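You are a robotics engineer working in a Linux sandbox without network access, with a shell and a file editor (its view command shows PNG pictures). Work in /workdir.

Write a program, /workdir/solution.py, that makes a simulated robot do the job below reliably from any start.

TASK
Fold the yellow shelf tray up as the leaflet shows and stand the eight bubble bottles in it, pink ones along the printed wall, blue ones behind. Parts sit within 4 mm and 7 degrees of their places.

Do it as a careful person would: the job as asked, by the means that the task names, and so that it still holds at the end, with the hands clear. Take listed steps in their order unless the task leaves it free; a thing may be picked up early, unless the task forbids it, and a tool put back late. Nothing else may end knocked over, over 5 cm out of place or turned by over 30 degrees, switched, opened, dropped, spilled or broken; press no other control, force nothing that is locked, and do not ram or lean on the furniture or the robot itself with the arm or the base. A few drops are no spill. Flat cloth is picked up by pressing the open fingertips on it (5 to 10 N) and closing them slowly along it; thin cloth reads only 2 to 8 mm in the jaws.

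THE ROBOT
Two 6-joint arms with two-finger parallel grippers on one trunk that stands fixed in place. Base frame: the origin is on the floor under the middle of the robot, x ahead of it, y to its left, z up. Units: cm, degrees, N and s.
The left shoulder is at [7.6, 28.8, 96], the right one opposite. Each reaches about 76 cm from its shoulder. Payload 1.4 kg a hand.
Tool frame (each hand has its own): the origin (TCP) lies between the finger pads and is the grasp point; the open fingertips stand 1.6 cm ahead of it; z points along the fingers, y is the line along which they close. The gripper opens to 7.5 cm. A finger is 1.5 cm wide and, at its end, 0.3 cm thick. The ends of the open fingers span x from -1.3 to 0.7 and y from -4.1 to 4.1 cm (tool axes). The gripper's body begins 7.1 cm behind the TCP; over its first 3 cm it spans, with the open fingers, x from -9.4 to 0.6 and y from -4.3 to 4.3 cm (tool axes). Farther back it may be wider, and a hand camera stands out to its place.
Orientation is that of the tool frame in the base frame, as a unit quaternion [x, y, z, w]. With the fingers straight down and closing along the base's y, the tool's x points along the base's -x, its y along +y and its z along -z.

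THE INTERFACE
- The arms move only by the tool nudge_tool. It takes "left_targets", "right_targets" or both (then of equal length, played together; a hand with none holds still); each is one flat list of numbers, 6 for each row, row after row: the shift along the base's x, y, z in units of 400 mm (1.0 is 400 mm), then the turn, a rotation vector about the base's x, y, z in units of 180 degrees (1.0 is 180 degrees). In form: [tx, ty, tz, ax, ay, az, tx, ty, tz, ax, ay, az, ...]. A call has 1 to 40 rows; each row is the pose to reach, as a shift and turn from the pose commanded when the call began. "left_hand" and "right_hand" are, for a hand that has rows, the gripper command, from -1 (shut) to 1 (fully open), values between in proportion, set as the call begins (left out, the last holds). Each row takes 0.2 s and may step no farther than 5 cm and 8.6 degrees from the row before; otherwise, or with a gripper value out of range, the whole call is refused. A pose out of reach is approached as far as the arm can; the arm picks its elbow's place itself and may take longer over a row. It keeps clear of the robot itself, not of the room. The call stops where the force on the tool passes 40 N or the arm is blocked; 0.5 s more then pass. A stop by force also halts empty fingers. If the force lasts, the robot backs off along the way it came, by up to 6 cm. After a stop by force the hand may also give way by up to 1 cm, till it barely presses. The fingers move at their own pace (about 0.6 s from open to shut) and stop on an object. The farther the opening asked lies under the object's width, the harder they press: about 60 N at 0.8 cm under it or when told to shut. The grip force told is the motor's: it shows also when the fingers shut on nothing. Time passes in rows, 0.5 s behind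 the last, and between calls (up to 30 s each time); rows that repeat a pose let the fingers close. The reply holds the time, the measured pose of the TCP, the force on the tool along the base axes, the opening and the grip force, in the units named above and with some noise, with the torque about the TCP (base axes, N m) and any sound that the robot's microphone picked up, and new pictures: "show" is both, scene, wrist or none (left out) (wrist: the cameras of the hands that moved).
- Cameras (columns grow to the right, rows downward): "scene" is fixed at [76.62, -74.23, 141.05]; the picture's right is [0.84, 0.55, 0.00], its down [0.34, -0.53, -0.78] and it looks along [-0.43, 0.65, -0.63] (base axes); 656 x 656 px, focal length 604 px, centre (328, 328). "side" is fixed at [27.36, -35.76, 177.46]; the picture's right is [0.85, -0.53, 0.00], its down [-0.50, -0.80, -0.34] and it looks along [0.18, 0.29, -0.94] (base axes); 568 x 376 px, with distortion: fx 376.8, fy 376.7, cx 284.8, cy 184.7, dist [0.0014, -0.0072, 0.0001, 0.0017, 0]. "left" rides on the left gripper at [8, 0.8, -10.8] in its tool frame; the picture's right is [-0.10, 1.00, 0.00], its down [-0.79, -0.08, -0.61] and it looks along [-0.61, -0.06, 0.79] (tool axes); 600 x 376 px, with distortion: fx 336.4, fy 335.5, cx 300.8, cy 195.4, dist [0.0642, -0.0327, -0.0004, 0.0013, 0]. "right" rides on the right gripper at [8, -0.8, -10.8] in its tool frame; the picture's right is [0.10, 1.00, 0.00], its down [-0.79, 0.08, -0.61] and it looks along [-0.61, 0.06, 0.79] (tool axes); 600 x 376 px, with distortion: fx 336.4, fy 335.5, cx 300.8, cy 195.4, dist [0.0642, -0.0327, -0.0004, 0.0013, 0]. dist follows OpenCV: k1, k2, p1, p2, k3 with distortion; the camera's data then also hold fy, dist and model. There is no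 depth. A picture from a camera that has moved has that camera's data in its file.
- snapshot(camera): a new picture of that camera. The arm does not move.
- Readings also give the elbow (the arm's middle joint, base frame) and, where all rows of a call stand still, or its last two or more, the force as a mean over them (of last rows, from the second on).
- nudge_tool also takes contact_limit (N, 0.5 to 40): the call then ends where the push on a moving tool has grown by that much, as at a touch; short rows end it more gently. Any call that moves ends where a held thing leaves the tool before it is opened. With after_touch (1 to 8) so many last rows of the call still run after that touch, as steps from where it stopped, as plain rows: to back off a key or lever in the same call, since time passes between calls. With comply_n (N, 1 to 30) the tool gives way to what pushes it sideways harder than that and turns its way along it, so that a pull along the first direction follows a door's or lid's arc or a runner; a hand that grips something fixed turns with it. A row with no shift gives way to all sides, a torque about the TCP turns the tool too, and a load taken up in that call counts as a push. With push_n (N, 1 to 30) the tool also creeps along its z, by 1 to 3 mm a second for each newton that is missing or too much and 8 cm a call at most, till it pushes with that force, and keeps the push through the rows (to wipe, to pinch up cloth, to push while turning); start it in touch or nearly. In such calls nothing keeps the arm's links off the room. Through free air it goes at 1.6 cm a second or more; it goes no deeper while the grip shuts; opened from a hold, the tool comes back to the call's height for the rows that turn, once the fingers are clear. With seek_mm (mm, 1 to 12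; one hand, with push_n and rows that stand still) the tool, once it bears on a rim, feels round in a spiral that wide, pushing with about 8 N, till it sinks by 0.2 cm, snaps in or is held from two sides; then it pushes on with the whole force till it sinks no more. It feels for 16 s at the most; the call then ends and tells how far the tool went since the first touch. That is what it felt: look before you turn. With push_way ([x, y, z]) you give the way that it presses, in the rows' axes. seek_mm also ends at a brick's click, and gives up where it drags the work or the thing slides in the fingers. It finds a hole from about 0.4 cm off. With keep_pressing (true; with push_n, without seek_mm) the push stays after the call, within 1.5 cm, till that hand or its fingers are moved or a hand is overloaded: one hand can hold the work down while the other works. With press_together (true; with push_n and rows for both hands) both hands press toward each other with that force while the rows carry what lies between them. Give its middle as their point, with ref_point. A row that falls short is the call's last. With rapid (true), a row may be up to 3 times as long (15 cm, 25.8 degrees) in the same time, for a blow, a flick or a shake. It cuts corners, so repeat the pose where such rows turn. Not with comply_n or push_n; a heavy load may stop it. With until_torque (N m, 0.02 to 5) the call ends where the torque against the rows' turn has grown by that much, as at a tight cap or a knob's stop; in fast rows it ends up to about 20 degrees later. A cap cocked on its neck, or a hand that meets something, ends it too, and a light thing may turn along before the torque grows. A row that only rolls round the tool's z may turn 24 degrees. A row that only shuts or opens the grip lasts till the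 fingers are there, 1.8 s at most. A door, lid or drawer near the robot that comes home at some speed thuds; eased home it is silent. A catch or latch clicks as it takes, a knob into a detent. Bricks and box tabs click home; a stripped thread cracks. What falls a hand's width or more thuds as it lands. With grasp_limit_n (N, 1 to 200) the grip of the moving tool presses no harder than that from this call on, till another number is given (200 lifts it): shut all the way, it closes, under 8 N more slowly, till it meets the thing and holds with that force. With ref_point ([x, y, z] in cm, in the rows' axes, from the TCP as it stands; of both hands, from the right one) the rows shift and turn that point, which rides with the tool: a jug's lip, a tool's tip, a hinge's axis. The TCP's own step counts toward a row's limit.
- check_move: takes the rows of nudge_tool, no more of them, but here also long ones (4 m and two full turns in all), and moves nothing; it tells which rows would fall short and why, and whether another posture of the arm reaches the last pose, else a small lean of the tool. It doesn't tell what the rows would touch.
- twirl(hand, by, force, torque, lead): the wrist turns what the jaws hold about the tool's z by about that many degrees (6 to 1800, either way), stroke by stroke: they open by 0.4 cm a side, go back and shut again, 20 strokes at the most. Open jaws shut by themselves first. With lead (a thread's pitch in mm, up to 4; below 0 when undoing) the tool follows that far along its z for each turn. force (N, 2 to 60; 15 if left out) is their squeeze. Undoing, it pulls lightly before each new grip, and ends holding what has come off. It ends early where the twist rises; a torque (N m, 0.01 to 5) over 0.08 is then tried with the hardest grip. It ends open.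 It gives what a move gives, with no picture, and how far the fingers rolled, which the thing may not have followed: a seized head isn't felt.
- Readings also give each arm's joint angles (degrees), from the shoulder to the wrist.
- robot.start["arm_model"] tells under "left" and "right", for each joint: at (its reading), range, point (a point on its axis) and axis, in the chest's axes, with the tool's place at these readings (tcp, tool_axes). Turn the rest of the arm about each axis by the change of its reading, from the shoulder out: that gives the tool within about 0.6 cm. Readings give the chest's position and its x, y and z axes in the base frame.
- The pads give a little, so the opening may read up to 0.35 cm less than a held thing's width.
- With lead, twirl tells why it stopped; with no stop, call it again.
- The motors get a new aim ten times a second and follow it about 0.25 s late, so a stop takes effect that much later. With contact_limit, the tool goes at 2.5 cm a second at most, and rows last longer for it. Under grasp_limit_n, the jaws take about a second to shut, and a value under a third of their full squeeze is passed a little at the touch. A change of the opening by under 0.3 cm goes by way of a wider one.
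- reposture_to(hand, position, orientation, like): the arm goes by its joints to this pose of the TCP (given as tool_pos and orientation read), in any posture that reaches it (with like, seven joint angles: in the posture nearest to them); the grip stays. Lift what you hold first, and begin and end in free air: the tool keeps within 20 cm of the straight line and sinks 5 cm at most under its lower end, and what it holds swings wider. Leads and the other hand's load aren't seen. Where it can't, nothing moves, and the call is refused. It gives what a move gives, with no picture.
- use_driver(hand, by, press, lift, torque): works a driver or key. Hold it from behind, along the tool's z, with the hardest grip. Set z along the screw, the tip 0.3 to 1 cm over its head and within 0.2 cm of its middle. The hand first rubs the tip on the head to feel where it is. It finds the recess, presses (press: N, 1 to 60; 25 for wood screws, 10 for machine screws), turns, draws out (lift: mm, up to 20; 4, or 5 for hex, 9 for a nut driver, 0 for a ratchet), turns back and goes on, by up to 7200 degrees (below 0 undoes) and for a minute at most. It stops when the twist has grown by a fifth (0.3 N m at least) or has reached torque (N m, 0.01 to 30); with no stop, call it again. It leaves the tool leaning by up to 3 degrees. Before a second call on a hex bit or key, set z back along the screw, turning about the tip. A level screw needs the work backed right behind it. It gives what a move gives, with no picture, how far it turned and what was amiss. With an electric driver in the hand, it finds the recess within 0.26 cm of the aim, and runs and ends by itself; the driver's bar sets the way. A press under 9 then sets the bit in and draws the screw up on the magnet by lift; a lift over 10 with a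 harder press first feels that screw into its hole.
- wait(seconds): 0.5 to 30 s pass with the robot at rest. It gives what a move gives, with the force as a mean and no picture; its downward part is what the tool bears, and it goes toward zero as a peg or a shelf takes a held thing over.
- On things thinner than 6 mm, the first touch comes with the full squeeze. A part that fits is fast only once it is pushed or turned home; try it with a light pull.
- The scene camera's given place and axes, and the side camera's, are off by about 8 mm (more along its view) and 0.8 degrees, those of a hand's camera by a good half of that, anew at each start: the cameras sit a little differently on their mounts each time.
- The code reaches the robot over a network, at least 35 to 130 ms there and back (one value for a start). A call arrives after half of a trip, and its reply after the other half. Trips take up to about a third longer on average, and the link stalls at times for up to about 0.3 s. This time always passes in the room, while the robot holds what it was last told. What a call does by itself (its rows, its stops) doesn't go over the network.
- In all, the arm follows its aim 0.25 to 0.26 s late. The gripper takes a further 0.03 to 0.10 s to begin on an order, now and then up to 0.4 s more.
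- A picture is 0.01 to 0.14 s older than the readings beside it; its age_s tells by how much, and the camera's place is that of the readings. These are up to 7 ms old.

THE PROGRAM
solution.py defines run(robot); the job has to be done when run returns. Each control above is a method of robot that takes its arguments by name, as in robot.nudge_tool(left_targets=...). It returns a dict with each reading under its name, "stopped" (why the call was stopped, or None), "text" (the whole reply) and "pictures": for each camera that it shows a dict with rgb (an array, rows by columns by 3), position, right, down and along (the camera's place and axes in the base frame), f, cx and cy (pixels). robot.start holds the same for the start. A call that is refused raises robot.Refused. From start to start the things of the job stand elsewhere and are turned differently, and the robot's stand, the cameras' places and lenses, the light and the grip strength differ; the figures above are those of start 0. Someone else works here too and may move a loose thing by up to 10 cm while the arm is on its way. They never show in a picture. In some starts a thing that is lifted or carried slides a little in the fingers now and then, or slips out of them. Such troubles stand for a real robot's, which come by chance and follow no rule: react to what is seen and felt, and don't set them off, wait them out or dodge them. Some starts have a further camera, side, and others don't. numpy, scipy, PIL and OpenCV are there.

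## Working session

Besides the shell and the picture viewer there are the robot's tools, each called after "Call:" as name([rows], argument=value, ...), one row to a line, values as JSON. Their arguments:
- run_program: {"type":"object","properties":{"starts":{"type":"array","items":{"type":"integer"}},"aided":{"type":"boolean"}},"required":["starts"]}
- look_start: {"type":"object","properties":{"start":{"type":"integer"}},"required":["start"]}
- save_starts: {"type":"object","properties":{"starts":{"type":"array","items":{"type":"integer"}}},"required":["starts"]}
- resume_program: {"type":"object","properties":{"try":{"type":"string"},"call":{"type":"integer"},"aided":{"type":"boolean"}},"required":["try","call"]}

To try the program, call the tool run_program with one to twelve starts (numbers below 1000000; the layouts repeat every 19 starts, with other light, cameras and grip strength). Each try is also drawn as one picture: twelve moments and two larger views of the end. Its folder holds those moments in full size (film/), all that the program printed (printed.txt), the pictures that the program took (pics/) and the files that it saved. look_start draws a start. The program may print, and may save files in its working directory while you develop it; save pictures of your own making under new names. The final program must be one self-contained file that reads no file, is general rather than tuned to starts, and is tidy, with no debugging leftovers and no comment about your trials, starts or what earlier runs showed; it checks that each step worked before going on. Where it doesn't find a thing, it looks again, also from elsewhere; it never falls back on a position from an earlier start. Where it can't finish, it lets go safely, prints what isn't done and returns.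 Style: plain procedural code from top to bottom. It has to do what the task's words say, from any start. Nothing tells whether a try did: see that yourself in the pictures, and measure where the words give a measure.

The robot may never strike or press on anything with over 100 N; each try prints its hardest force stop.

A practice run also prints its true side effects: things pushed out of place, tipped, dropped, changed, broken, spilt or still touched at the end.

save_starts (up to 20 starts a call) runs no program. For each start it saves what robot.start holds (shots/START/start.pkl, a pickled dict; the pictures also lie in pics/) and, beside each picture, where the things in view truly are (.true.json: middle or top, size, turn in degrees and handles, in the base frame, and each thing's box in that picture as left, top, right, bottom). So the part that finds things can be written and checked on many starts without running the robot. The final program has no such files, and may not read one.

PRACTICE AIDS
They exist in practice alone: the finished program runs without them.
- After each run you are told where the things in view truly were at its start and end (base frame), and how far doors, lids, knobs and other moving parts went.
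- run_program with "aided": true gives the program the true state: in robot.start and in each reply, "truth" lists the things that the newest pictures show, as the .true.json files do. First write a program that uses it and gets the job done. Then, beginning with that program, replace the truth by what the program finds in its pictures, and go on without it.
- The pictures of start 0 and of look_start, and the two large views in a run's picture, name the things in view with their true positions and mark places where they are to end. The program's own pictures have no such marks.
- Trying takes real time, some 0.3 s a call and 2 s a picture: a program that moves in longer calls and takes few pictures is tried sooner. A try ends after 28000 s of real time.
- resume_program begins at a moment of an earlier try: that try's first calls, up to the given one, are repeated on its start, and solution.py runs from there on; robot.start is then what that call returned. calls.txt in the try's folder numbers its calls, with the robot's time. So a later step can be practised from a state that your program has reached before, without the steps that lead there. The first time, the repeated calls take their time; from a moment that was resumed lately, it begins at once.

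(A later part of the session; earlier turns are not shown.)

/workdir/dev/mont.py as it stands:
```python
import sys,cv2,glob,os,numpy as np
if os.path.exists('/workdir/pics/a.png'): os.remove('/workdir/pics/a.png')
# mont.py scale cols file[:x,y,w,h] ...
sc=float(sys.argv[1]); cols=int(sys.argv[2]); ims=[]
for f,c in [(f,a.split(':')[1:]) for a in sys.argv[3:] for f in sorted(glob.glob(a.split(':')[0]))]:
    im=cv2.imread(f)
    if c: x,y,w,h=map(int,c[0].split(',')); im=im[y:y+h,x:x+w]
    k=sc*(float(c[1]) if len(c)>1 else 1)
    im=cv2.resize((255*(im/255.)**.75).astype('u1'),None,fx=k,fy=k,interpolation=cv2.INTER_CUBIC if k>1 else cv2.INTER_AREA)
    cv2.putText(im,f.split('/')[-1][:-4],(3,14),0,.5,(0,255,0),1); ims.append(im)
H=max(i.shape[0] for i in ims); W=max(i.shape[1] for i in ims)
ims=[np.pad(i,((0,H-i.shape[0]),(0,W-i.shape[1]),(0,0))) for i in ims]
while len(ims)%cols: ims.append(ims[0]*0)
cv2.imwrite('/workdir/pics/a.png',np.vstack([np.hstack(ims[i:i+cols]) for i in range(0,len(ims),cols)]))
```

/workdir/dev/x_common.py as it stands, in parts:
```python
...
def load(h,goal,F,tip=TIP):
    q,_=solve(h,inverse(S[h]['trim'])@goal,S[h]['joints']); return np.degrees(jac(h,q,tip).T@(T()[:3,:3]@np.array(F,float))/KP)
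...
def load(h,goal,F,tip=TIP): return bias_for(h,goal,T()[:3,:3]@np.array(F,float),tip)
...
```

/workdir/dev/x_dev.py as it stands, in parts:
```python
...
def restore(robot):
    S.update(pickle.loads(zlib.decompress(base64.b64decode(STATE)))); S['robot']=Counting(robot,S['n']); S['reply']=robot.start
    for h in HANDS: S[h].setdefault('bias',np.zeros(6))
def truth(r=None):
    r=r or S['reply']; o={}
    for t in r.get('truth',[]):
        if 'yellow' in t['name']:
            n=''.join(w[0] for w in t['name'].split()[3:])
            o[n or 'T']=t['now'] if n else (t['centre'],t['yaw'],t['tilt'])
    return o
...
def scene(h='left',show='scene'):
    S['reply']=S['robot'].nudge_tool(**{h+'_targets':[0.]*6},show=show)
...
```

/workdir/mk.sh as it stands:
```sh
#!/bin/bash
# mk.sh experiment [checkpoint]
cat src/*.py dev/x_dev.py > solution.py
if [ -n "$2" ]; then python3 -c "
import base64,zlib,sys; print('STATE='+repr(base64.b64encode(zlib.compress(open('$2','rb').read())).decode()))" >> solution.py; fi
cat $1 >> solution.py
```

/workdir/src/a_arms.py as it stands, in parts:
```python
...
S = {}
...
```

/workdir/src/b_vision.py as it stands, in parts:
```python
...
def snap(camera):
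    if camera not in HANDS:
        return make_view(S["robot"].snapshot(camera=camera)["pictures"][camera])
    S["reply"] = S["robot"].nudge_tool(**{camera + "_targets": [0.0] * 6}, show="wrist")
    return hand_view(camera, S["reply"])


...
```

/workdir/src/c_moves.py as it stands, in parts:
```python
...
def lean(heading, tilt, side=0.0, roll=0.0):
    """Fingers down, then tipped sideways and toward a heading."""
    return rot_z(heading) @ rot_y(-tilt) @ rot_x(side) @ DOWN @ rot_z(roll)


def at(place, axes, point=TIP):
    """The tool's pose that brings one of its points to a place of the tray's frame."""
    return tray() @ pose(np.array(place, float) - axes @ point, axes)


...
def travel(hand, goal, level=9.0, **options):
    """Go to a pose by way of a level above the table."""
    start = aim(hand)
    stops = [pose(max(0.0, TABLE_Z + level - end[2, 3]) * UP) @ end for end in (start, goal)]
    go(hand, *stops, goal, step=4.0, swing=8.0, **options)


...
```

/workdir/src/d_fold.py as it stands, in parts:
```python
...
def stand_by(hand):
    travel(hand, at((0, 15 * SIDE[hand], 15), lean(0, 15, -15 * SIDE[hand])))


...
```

Call:
resume_program(try="063_start12", call=158, aided=true)

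```text
start 12: the program ran to its end; ended at 411 s after 56 calls; force stops 0; side effects: shelf tray front is still touched; picture: runs/064_start12/film.png
truly, at the start (base frame, cm): yellow shelf tray middle [41.3, 5.9, 74.1], turned -96.0 degrees; small bubble bottle middle [30.9, 36.8, 79.9], turned -14.0 degrees; small bubble bottle middle [32.9, -22.4, 79.9], turned -9.0 degrees; small bubble bottle middle [32.3, 43.9, 79.9], turned 5.0 degrees; small bubble bottle middle [36.4, -37.4, 79.9], turned 78.0 degrees; small bubble bottle middle [43.8, -26.0, 79.9], turned 88.0 degrees; small bubble bottle middle [38.5, 32.4, 79.9], turned 24.0 degrees; small bubble bottle middle [57.7, -31.5, 79.9], turned -5.0 degrees; small bubble bottle middle [56.7, 45.2, 79.9], turned 160.0 degrees; yellow shelf tray left front ear middle [35.0, 19.3, 74.1], turned to -0.0 degrees (shut 90.0, open 0.0); yellow shelf tray right front ear middle [32.2, -5.7, 74.1], turned to 0.0 degrees (shut 90.0, open 0.0); yellow shelf tray right inner wall middle [39.2, -12.5, 74.1], turned to -0.0 degrees (shut 90.0, open 0.0); yellow shelf tray right wall top middle [39.5, -9.8, 74.1], turned to -0.0 degrees (shut 90.0, open 0.0); yellow shelf tray left outer wall middle [42.8, 18.9, 74.1], turned to 0.0 degrees (shut 90.0, open 0.0); yellow shelf tray left wall top middle [43.1, 21.6, 74.1], turned to -0.0 degrees (shut 90.0, open 0.0); yellow shelf tray right outer wall middle [39.8, -7.0, 74.1], turned to 0.0 degrees (shut 90.0, open 0.0)
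truly, at the end (base frame, cm): yellow shelf tray middle [42.3, -1.0, 74.2], turned -97.0 degrees; small bubble bottle middle [30.9, 36.8, 79.9], turned -14.0 degrees; small bubble bottle middle [32.9, -22.4, 79.9], turned -9.0 degrees; small bubble bottle middle [32.3, 43.9, 79.9], turned 5.0 degrees; small bubble bottle middle [36.4, -37.4, 79.9], turned 78.0 degrees; small bubble bottle middle [43.8, -26.0, 79.9], turned 88.0 degrees; small bubble bottle middle [38.5, 32.4, 79.9], turned 24.0 degrees; small bubble bottle middle [57.7, -31.5, 79.9], turned -5.0 degrees; small bubble bottle middle [56.7, 45.2, 79.9], turned 160.0 degrees; yellow shelf tray right front ear middle [38.1, -10.4, 76.4], turned to 98.9 degrees (shut 90.0, open 0.0); yellow shelf tray front wall middle [37.0, -0.4, 76.6], turned to 90.9 degrees (shut 90.0, open 0.0); yellow shelf tray right outer wall middle [40.8, -13.9, 74.2], turned to 0.4 degrees (shut 90.0, open 0.0); yellow shelf tray right back ear middle [44.6, -12.1, 76.8], turned to 77.0 degrees (shut 90.0, open 0.0); yellow shelf tray right wall top middle [40.4, -16.7, 74.2], turned to -0.1 degrees (shut 90.0, open 0.0); yellow shelf tray back wall middle [48.2, -1.8, 76.6], turned to 80.0 degrees (shut 90.0, open 0.0); yellow shelf tray left back ear middle [47.7, 10.0, 76.8], turned to 53.6 degrees (shut 90.0, open 0.0)
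truly, parts that move: yellow shelf tray left front ear turns from 90 (shut) to 0 (open) degrees: -0 at the start, -1.4 to 172 on the way, 102.3 at the end; yellow shelf tray right front ear turns from 90 (shut) to 0 (open) degrees: 0 at the start, -1.4 to 167.1 on the way, 98.9 at the end; yellow shelf tray right inner wall turns from 90 (shut) to 0 (open) degrees: -0 at the start, -0.1 to -0 on the way, -0.1 at the end; yellow shelf tray right wall top turns from 90 (shut) to 0 (open) degrees: -0 at the start, -0.2 to -0 on the way, -0.1 at the end; yellow shelf tray left outer wall turns from 90 (shut) to 0 (open) degrees: 0 at the start, 0 to 1.1 on the way, 0.6 at the end; yellow shelf tray left wall top turns from 90 (shut) to 0 (open) degrees: -0 at the start, -0 to -0 on the way, -0 at the end; yellow shelf tray right outer wall turns from 90 (shut) to 0 (open) degrees: 0 at the start, 0 to 0.9 on the way, 0.4 at the end; yellow shelf tray front wall turns from 90 (shut) to 0 (open) degrees: 80.2 at the start, 79.8 to 92.6 on the way, 90.9 at the end
 [pinch T=([38.0, 5.2, 74.1], -105.0, 0) fw=79.9 lfe=-1.2 bw=81.5 lbe=-1.2 rfe=-1.2 g0.22/59 F-2,1,5 [-5.84  4.15  2.14]][ 37.78   5.44 -13.7 ] ([38.3, 5.0, 74.2], -105.0, 0)
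[42.67 -0.08 -0.81] ([42.5, -0.3, 74.2], -92.0, 0)
 [85 T=([42.5, -0.3, 74.1], -92.0, 0) rbe=74.7 fw=90.8 g0.0/44 F-1,-2,0 H-0,0,6 [  2.77 -10.46   1.98]] [120 rbe=99.4 g0.0/44 F-2,-2,1 H-1,1,6 [ 3.12 -9.04  2.42]] [145 rbe=130.5 bw=76.8 g0.0/45 F-3,-2,1 H0,0,7 [ 3.55 -8.    2.31]] [held T=([42.5, -0.2, 74.1], -92.0, 0) rbe=131.6 g0.0/44 F-1,-3,2 H-1,1,6] [rest rbe=77.1 g0.0/45 F-0,0,-1 H0,1,7]
 [90 rfe=80.4 g0.0/44 F-2,-2,1 H-0,-1,6 [ -2.31 -10.27   1.67]] [120 rfe=110.7 g0.0/44 F-2,-3,1 H0,0,6 [-2.29 -9.02  1.76]] [140 T=([42.5, -0.2, 74.2], -92.0, 0) rfe=136.4 g0.0/44 F1,-2,2 H-0,-1,7 [-2.6  -8.25  1.81]] [160 rfe=165.5 g0.0/44 F2,-1,1 H-0,-0,6 [-3.21 -7.42  1.8 ]] [held rfe=167.1 g0.0/44 F1,-1,2 H0,2,6] [rest T=([42.5, -0.2, 74.1], -92.0, 0) rfe=99.0 g0.0/44 F-0,0,-1 H0,1,7]

checkpoint earsright call 182
 [pinch T=([42.4, -0.5, 74.2], -95.0, 0) fw=85.8 g0.18/58 F0,-1,6 [-5.58 -4.09  2.32]][42.54 -0.35 -3.41] ([42.4, -0.4, 74.1], -95.0, 0)
 [65 T=([42.2, -0.4, 74.3], -94.0, 2) lbe=78.5 fw=91.7 g0.0/44 F6,6,2 H-1,-2,10 [ 4.23 11.66  2.25]] [75 T=([42.1, -0.8, 74.4], -96.0, 2) lbe=90.5 g0.0/44 F2,8,-1 H-2,-5,11 [ 4.17 10.92  2.28]] [80 T=([42.1, -0.9, 74.3], -96.0, 2) g0.0/43 F-0,11,-2 H-2,-4,12 [ 4.35 10.7   2.24]] [80 T=([42.1, -1.0, 74.3], -96.0, 2) lbe=91.6 g0.0/44 F1,10,-1 H-3,-5,12 [ 4.37 10.67  2.21]] [80 T=([42.1, -1.0, 74.3], -97.0, 2) g0.0/44 F1,10,-1 H-2,-4,11 [ 4.37 10.65  2.22]] [80  g0.0/44 F1,10,-1 H-1,-5,12 [ 4.38 10.63  2.22]] [80  g0.0/44 F1,10,-0 H-3,-5,12 [ 4.39 10.62  2.22]] [80  g0.0/44 F1,9,-1 H-1,-6,12 [ 4.4  10.61  2.22]] [80  g0.0/44 F2,9,-1 H-1,-5,12 [ 4.41 10.6   2.21]] [held T=([42.1, -1.1, 74.3], -97.0, 2) g0.0/44 F1,8,-0 H-1,-4,11] [rest T=([42.1, -1.1, 74.2], -97.0, 0) lbe=53.7 g0.0/44 F-0,1,-1 H-1,-3,10]
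 [80 T=([42.4, -1.1, 74.2], -98.0, 0) lfe=111.7 g0.0/44 F-3,1,1 H-0,-2,10 [-2.5  10.79  1.68]] [115 lfe=147.9 g0.0/44 F-1,2,1 H-1,-2,10 [-2.42  9.16  1.77]] [140 lfe=157.2 g0.0/44 F-0,1,0 H-1,-2,11 [-2.57  8.16  1.84]] [160 T=([42.4, -1.1, 74.2], -97.0, 0) lfe=172.0 g0.0/44 F2,1,2 H-1,-2,10 [-3.33  7.44  1.77]] [held  g0.0/43 F2,1,2 H-0,-2,10] [rest T=([42.3, -1.0, 74.2], -97.0, 0) lfe=102.3 g0.0/44 F-1,1,-1 H0,-2,10]

checkpoint earsleft call 214
```

```bash
cd /workdir && python3 -c "
import pickle,numpy as np
np.set_printoptions(suppress=True,precision=2)
d=pickle.load(open('runs/005_start12/ck_survey.pkl','rb')); print(d['place'],d['left']['offsets'],d['right']['offsets'],d['left']['mount'],d['left']['trim'])"; cat runs/005_start12/printed.txt | head; ls runs/064_start12/pics | head; cat dev/off.py; cat shots/12/pics/*scene.true.json | python3 -c "
import json,sys; d=json.load(sys.stdin); print(json.dumps(d)[:1500])"
```

```text
[41.43  6.86 -4.88] [-0.81  0.66 -0.18  1.22  2.11 -1.38  0.99] [ 1.13 -0.09  0.63 -2.96 -0.56 -0.63  1.  ] [[ -0.1   -0.79  -0.61   8.53]
 [  1.    -0.08  -0.06   1.1 ]
 [ -0.    -0.61   0.79 -11.1 ]
 [  0.     0.     0.     1.  ]] [[1. 0. 0. 0.]
 [0. 1. 0. 0.]
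 [0. 0. 1. 0.]
 [0. 0. 0. 1.]]
left mount [  8.53   1.1  -11.1 ] 48
108 0.07; 96 0.11; 106 0.09; 122 0.07; right mount [ 7.87 -1.04 -9.71] 48
85 0.09; 93 0.11; 102 0.07; 102 0.07; rms 0.5153147838520247 [41.43  6.86 -4.88] [-0.81  0.66 -0.18  1.22  2.11 -1.38  0.99] [ 1.13 -0.09  0.63 -2.96 -0.56 -0.63  1.  ]
checkpoint survey call 19
20 above l tip [-0.18  2.84  1.57] cmd [-0.   3.   1.5] F [-0.57 -0.35  0.8 ] {'T': ([41.3, 5.9, 74.1], -96.0, 0)}
  camtip l [0.08 2.73 1.63] model [-0.12  2.81  1.59] 84
22 press l tip [-0.1   2.85  0.9 ] cmd [-0.   3.   0.8] F [-0.22  0.28  0.7 ] {}
23 press l tip [-0.17  2.96  0.52] cmd [-0.   3.   0.4] F [0.09 0.11 0.6 ] {}
24 press l tip [-0.23  2.99  0.23] cmd [-0.  3.  0.] F [-1.92  0.14  6.4 ] {}
25 press l tip [-0.27  2.97  0.12] cmd [-0.   3.  -0.4] F [-4.88  3.1  16.3 ] {}
198_scene.json
198_scene.png
import pickle,glob
for f in sorted(glob.glob('/workdir/src/*.py'))+['/workdir/dev/x_dev.py']: exec(open(f).read())
S.update(pickle.load(open('/workdir/runs/005_start12/ck_survey.pkl','rb')))
{"time_s": 0.0, "things": [{"name": "yellow shelf tray", "centre": [41.3, 5.9, 74.1], "size": [21.0, 10.9, 0.3], "yaw": -96.0, "tilt": 0, "foot_top_z": [74.0, 74.3], "box": [352, 308, 460, 376]}, {"name": "small bubble bottle", "centre": [30.9, 36.8, 79.9], "size": [4.3, 4.3, 11.8], "yaw": -14.0, "tilt": 0, "foot_top_z": [74.0, 85.8], "box": [432, 219, 454, 269]}, {"name": "small bubble bottle", "centre": [32.9, -22.4, 79.9], "size": [4.3, 4.3, 11.8], "yaw": -9.0, "tilt": 0, "foot_top_z": [74.0, 85.8], "box": [266, 339, 293, 403]}, {"name": "small bubble bottle", "centre": [32.3, 43.9, 79.9], "size": [4.3, 4.3, 11.8], "yaw": 5.0, "tilt": 0, "foot_top_z": [74.0, 85.8], "box": [452, 211, 474, 257]}, {"name": "small bubble bottle", "centre": [36.4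, -37.4, 79.9], "size": [4.3, 4.3, 11.8], "yaw": 78.0, "tilt": 0, "foot_top_z": [74.0, 85.8], "box": [211, 395, 244, 465]}, {"name": "small bubble bottle", "centre": [43.8, -26.0, 79.9], "size": [4.3, 4.3, 11.8], "yaw": 88.0, "tilt": 0, "foot_top_z": [74.0, 85.8], "box": [298, 378, 326, 446]}, {"name": "small bubble bottle", "centre": [38.5, 32.4, 79.9], "size": [4.3, 4.3, 11.8], "yaw": 24.0, "tilt": 0, "foot_top_z": [74.0, 85.8], "box": [451, 236, 475, 287]}, {"name": "small bubble bottle", "centre": [57.7, -31.5, 79.9], "size": [4.3, 4.3, 11.8], "yaw": -5.0, "tilt": 0, "foot_top_z": [74.0, 85.8], "box": [344, 444, 377, 518]}, {"name": "small bubble bottle", "centre": [56.7, 45.2, 79.9], "size": [4.3, 4.3, 11.8], "yaw": 160.0, "tilt": 
```

```bash
cd /workdir && cat >> dev/x_dev.py <<'E'
def keep(name,views):
    pickle.dump((views,{k:v for k,v in S.items() if k not in('robot','reply')},truth()),open(f'v_{name}.pkl','wb'))
E
cat > dev/e31.py <<'E'
@guard
def run(robot):
    restore(robot)
    V=[snap('left'),snap('right')]
    for p,ax in [((2,10,14),lean(0,20,-10)),((0,12,12),lean(-90,20)),((0,8,10),lean(0,35,-25))]:
        travel('left',at(p,ax),gap=7.5,hold=1); V.append(snap('left'))
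    stand_by('left'); V.append(snap('scene')); scene(); keep('ears',V)
E
./mk.sh dev/e31.py runs/064_start12/ck_earsleft.pkl
```

```text
(no output)
```

Call:
resume_program(try="064_start12", call=214, aided=true)

```text
start 12: the program ran to its end; ended at 426 s after 11 calls; force stops 0; side effects: shelf tray front is still touched; picture: runs/065_start12/film.png
truly, at the start (base frame, cm): yellow shelf tray middle [41.3, 5.9, 74.1], turned -96.0 degrees; small bubble bottle middle [30.9, 36.8, 79.9], turned -14.0 degrees; small bubble bottle middle [32.9, -22.4, 79.9], turned -9.0 degrees; small bubble bottle middle [32.3, 43.9, 79.9], turned 5.0 degrees; small bubble bottle middle [36.4, -37.4, 79.9], turned 78.0 degrees; small bubble bottle middle [43.8, -26.0, 79.9], turned 88.0 degrees; small bubble bottle middle [38.5, 32.4, 79.9], turned 24.0 degrees; small bubble bottle middle [57.7, -31.5, 79.9], turned -5.0 degrees; small bubble bottle middle [56.7, 45.2, 79.9], turned 160.0 degrees; yellow shelf tray left front ear middle [35.0, 19.3, 74.1], turned to -0.0 degrees (shut 90.0, open 0.0); yellow shelf tray right front ear middle [32.2, -5.7, 74.1], turned to 0.0 degrees (shut 90.0, open 0.0); yellow shelf tray right inner wall middle [39.2, -12.5, 74.1], turned to -0.0 degrees (shut 90.0, open 0.0); yellow shelf tray right wall top middle [39.5, -9.8, 74.1], turned to -0.0 degrees (shut 90.0, open 0.0); yellow shelf tray left outer wall middle [42.8, 18.9, 74.1], turned to 0.0 degrees (shut 90.0, open 0.0); yellow shelf tray left wall top middle [43.1, 21.6, 74.1], turned to -0.0 degrees (shut 90.0, open 0.0); yellow shelf tray right outer wall middle [39.8, -7.0, 74.1], turned to 0.0 degrees (shut 90.0, open 0.0)
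truly, at the end (base frame, cm): yellow shelf tray middle [42.3, -1.0, 74.2], turned -97.0 degrees; small bubble bottle middle [30.9, 36.8, 79.9], turned -14.0 degrees; small bubble bottle middle [32.9, -22.4, 79.9], turned -9.0 degrees; small bubble bottle middle [32.3, 43.9, 79.9], turned 5.0 degrees; small bubble bottle middle [36.4, -37.4, 79.9], turned 78.0 degrees; small bubble bottle middle [43.8, -26.0, 79.9], turned 88.0 degrees; small bubble bottle middle [38.5, 32.4, 79.9], turned 24.0 degrees; small bubble bottle middle [57.7, -31.5, 79.9], turned -5.0 degrees; small bubble bottle middle [56.7, 45.2, 79.9], turned 160.0 degrees; yellow shelf tray right front ear middle [38.1, -10.4, 76.4], turned to 98.9 degrees (shut 90.0, open 0.0); yellow shelf tray front wall middle [37.0, -0.4, 76.6], turned to 90.8 degrees (shut 90.0, open 0.0); yellow shelf tray right outer wall middle [40.8, -13.9, 74.2], turned to 0.4 degrees (shut 90.0, open 0.0); yellow shelf tray right back ear middle [44.6, -12.1, 76.8], turned to 76.9 degrees (shut 90.0, open 0.0); yellow shelf tray right wall top middle [40.5, -16.7, 74.2], turned to -0.1 degrees (shut 90.0, open 0.0); yellow shelf tray back wall middle [48.2, -1.7, 76.6], turned to 80.0 degrees (shut 90.0, open 0.0); yellow shelf tray right inner wall middle [40.1, -19.4, 74.2], turned to -0.1 degrees (shut 90.0, open 0.0)
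truly, parts that move: yellow shelf tray left front ear turns from 90 (shut) to 0 (open) degrees: -0 at the start, -1.2 to 172 on the way, 102.3 at the end; yellow shelf tray right front ear turns from 90 (shut) to 0 (open) degrees: 0 at the start, -1.2 to 167.1 on the way, 98.9 at the end; yellow shelf tray right inner wall turns from 90 (shut) to 0 (open) degrees: -0 at the start, -0.1 to -0 on the way, -0.1 at the end; yellow shelf tray right wall top turns from 90 (shut) to 0 (open) degrees: -0 at the start, -0.1 to -0 on the way, -0.1 at the end; yellow shelf tray left outer wall turns from 90 (shut) to 0 (open) degrees: 0 at the start, 0 to 0.7 on the way, 0.6 at the end; yellow shelf tray left wall top turns from 90 (shut) to 0 (open) degrees: -0 at the start, -0 to -0 on the way, -0 at the end; yellow shelf tray right outer wall turns from 90 (shut) to 0 (open) degrees: 0 at the start, 0 to 0.5 on the way, 0.4 at the end; yellow shelf tray right back ear turns from 90 (shut) to 0 (open) degrees: -1.2 at the start, -1.2 to 131.6 on the way, 76.9 at the end
```

```bash
cd /workdir && ls runs/065_start12/pics/*.png && python3 dev/mont.py 0.9 2 'runs/065_start12/pics/*left.png' 'runs/065_start12/pics/*right.png' "$(ls runs/065_start12/pics/*scene.png | head -1):250,260,300,188:2"
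```

```text
runs/065_start12/pics/262_left.png
runs/065_start12/pics/263_right.png
runs/065_start12/pics/265_left.png
runs/065_start12/pics/267_left.png
runs/065_start12/pics/269_left.png
runs/065_start12/pics/271_scene.png
runs/065_start12/pics/272_scene.png
```

View /workdir/pics/a.png

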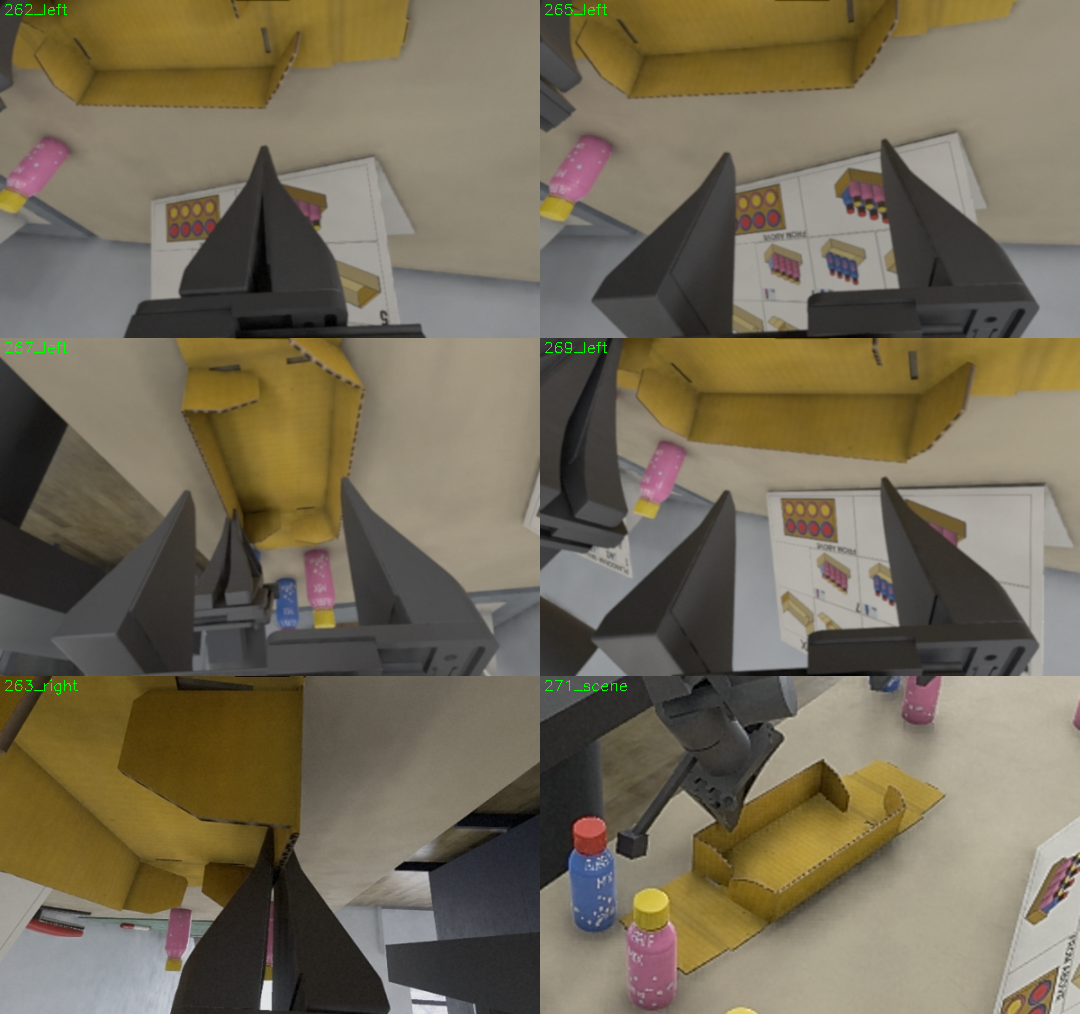

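```bash
cd /workdir && cat > dev/t1.py <<'E'
exec(open('/workdir/dev/off.py').read())
V,st,tr=pickle.load(open('runs/065_start12/v_ears.pkl','rb')); S.update(st)
out=[]
for v,(x,y,w,h),k in [(V[3],(180,0,250,240),2),(V[5],(300,290,200,160),2.5)]:
    row=[]
    for im in (v['rgb'][...,::-1],np.dstack([np.clip(v['yellow']*2,0,255)]*3)):
        row.append(cv2.resize(im[y:y+h,x:x+w].astype('u1'),None,fx=k,fy=k,interpolation=cv2.INTER_CUBIC))
    out.append(np.hstack(row))
cv2.imwrite('pics/a.png',np.vstack(out))
E
python3 dev/t1.py
```

```text
(no output)
```

View /workdir/pics/a.png

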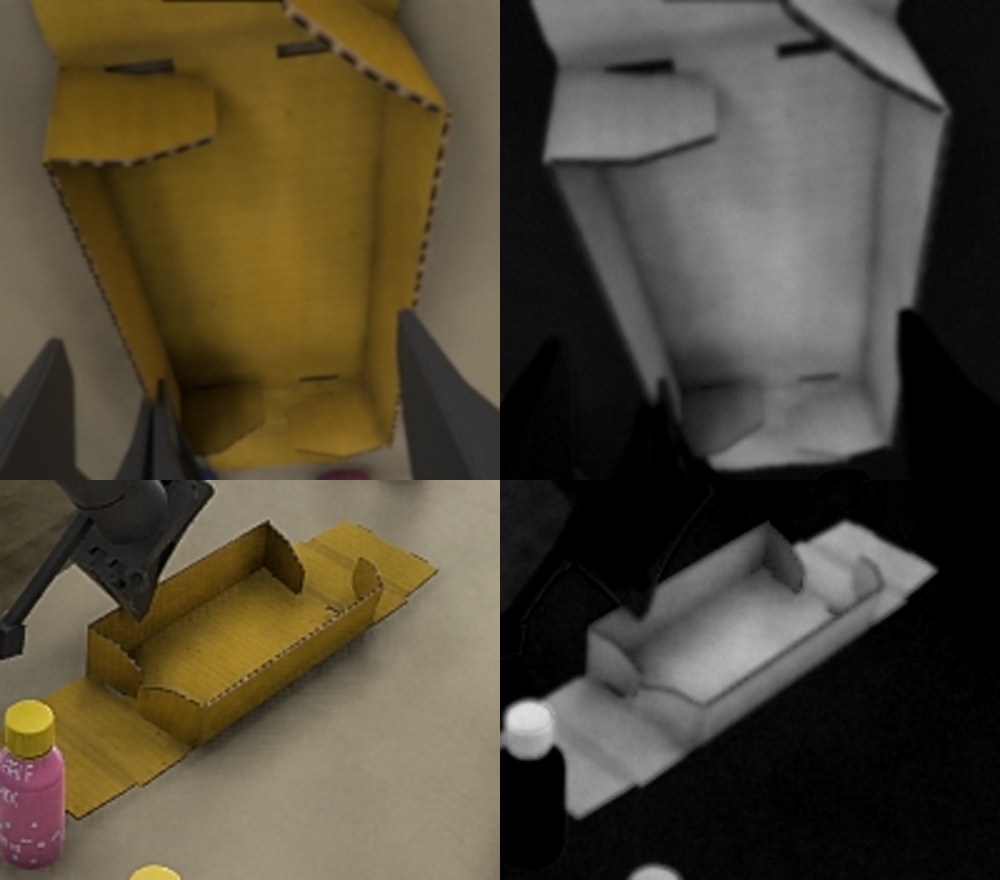

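```bash
cd /workdir && python3 -c "
import pickle,numpy as np
np.set_printoptions(suppress=True,precision=1)
for i in range(19):
    d=pickle.load(open(f'shots/{i}/start.pkl','rb')); P=d['pictures']
    print(i,[(k,np.round(P[k]['position']).astype(int).tolist(),P[k]['rgb'].shape[:2],round(P[k]['f'])) for k in P if k in('scene','side','right')])
"; python3 dev/mont.py 0.32 5 'shots/*/pics/*scene.png'
```

```text
0 [('scene', [77, -74, 141], (656, 656), 604), ('right', [16, -49, 110], (376, 600), 336), ('side', [27, -36, 177], (376, 568), 377)]
1 [('scene', [68, -73, 144], (656, 656), 573), ('right', [26, -21, 106], (376, 600), 336), ('side', [4, -4, 217], (376, 568), 508)]
2 [('scene', [-6, -34, 165], (656, 656), 647), ('right', [32, -31, 106], (376, 600), 336), ('side', [57, -16, 177], (376, 568), 475)]
3 [('scene', [46, 61, 161], (656, 656), 652), ('right', [26, -21, 108], (376, 600), 336), ('side', [5, -8, 216], (376, 568), 508)]
4 [('scene', [39, -58, 170], (656, 656), 600), ('right', [20, -45, 111], (376, 600), 336), ('side', [9, 0, 184], (376, 568), 418)]
5 [('scene', [64, 53, 168], (656, 656), 587), ('right', [23, -31, 109], (376, 600), 336), ('side', [17, -39, 185], (376, 568), 333)]
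6 [('scene', [76, 49, 145], (656, 656), 652), ('right', [26, -26, 112], (376, 600), 336), ('side', [19, -3, 177], (376, 568), 459)]
7 [('scene', [9, 76, 150], (656, 656), 629), ('right', [23, -31, 112], (376, 600), 336), ('side', [10, -17, 176], (376, 568), 332)]
8 [('scene', [-13, 91, 224], (656, 656), 901), ('right', [19, -46, 112], (376, 600), 336), ('side', [30, 11, 218], (376, 568), 491)]
9 [('scene', [34, 58, 168], (656, 656), 650), ('right', [26, -51, 106], (376, 600), 336), ('side', [65, -1, 187], (376, 568), 429)]
10 [('scene', [54, -68, 159], (656, 656), 626), ('right', [22, -16, 109], (376, 600), 336), ('side', [19, -14, 183], (376, 568), 508)]
11 [('scene', [-23, 82, 159], (656, 656), 901), ('right', [25, -22, 108], (376, 600), 336), ('side', [67, -26, 178], (376, 568), 451)]
12 [('scene', [84, -70, 142], (656, 656), 538), ('right', [24, -12, 106], (376, 600), 336), ('side', [12, -42, 215], (376, 568), 428)]
13 [('scene', [60, 81, 137], (656, 656), 850), ('right', [32, -31, 99], (376, 600), 336), ('side', [9, -11, 184], (376, 568), 376)]
14 [('scene', [67, -66, 139], (656, 656), 553), ('right', [24, -12, 106], (376, 600), 336), ('side', [15, 17, 184], (376, 568), 427)]
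15 [('scene', [21, 47, 169], (656, 656), 684), ('right', [22, -56, 106], (376, 600), 336), ('side', [8, 8, 217], (376, 568), 508)]
16 [('scene', [71, -45, 168], (656, 656), 548), ('right', [24, -24, 111], (376, 600), 336), ('side', [3, -91, 114], (376, 568), 508)]
17 [('scene', [-7, 97, 208], (656, 656), 901), ('right', [14, -51, 110], (376, 600), 336), ('side', [62, -19, 180], (376, 568), 455)]
18 [('scene', [78, 35, 164], (656, 656), 643), ('right', [24, -24, 106], (376, 600), 336), ('side', [-14, -20, 211], (376, 568), 508)]
```

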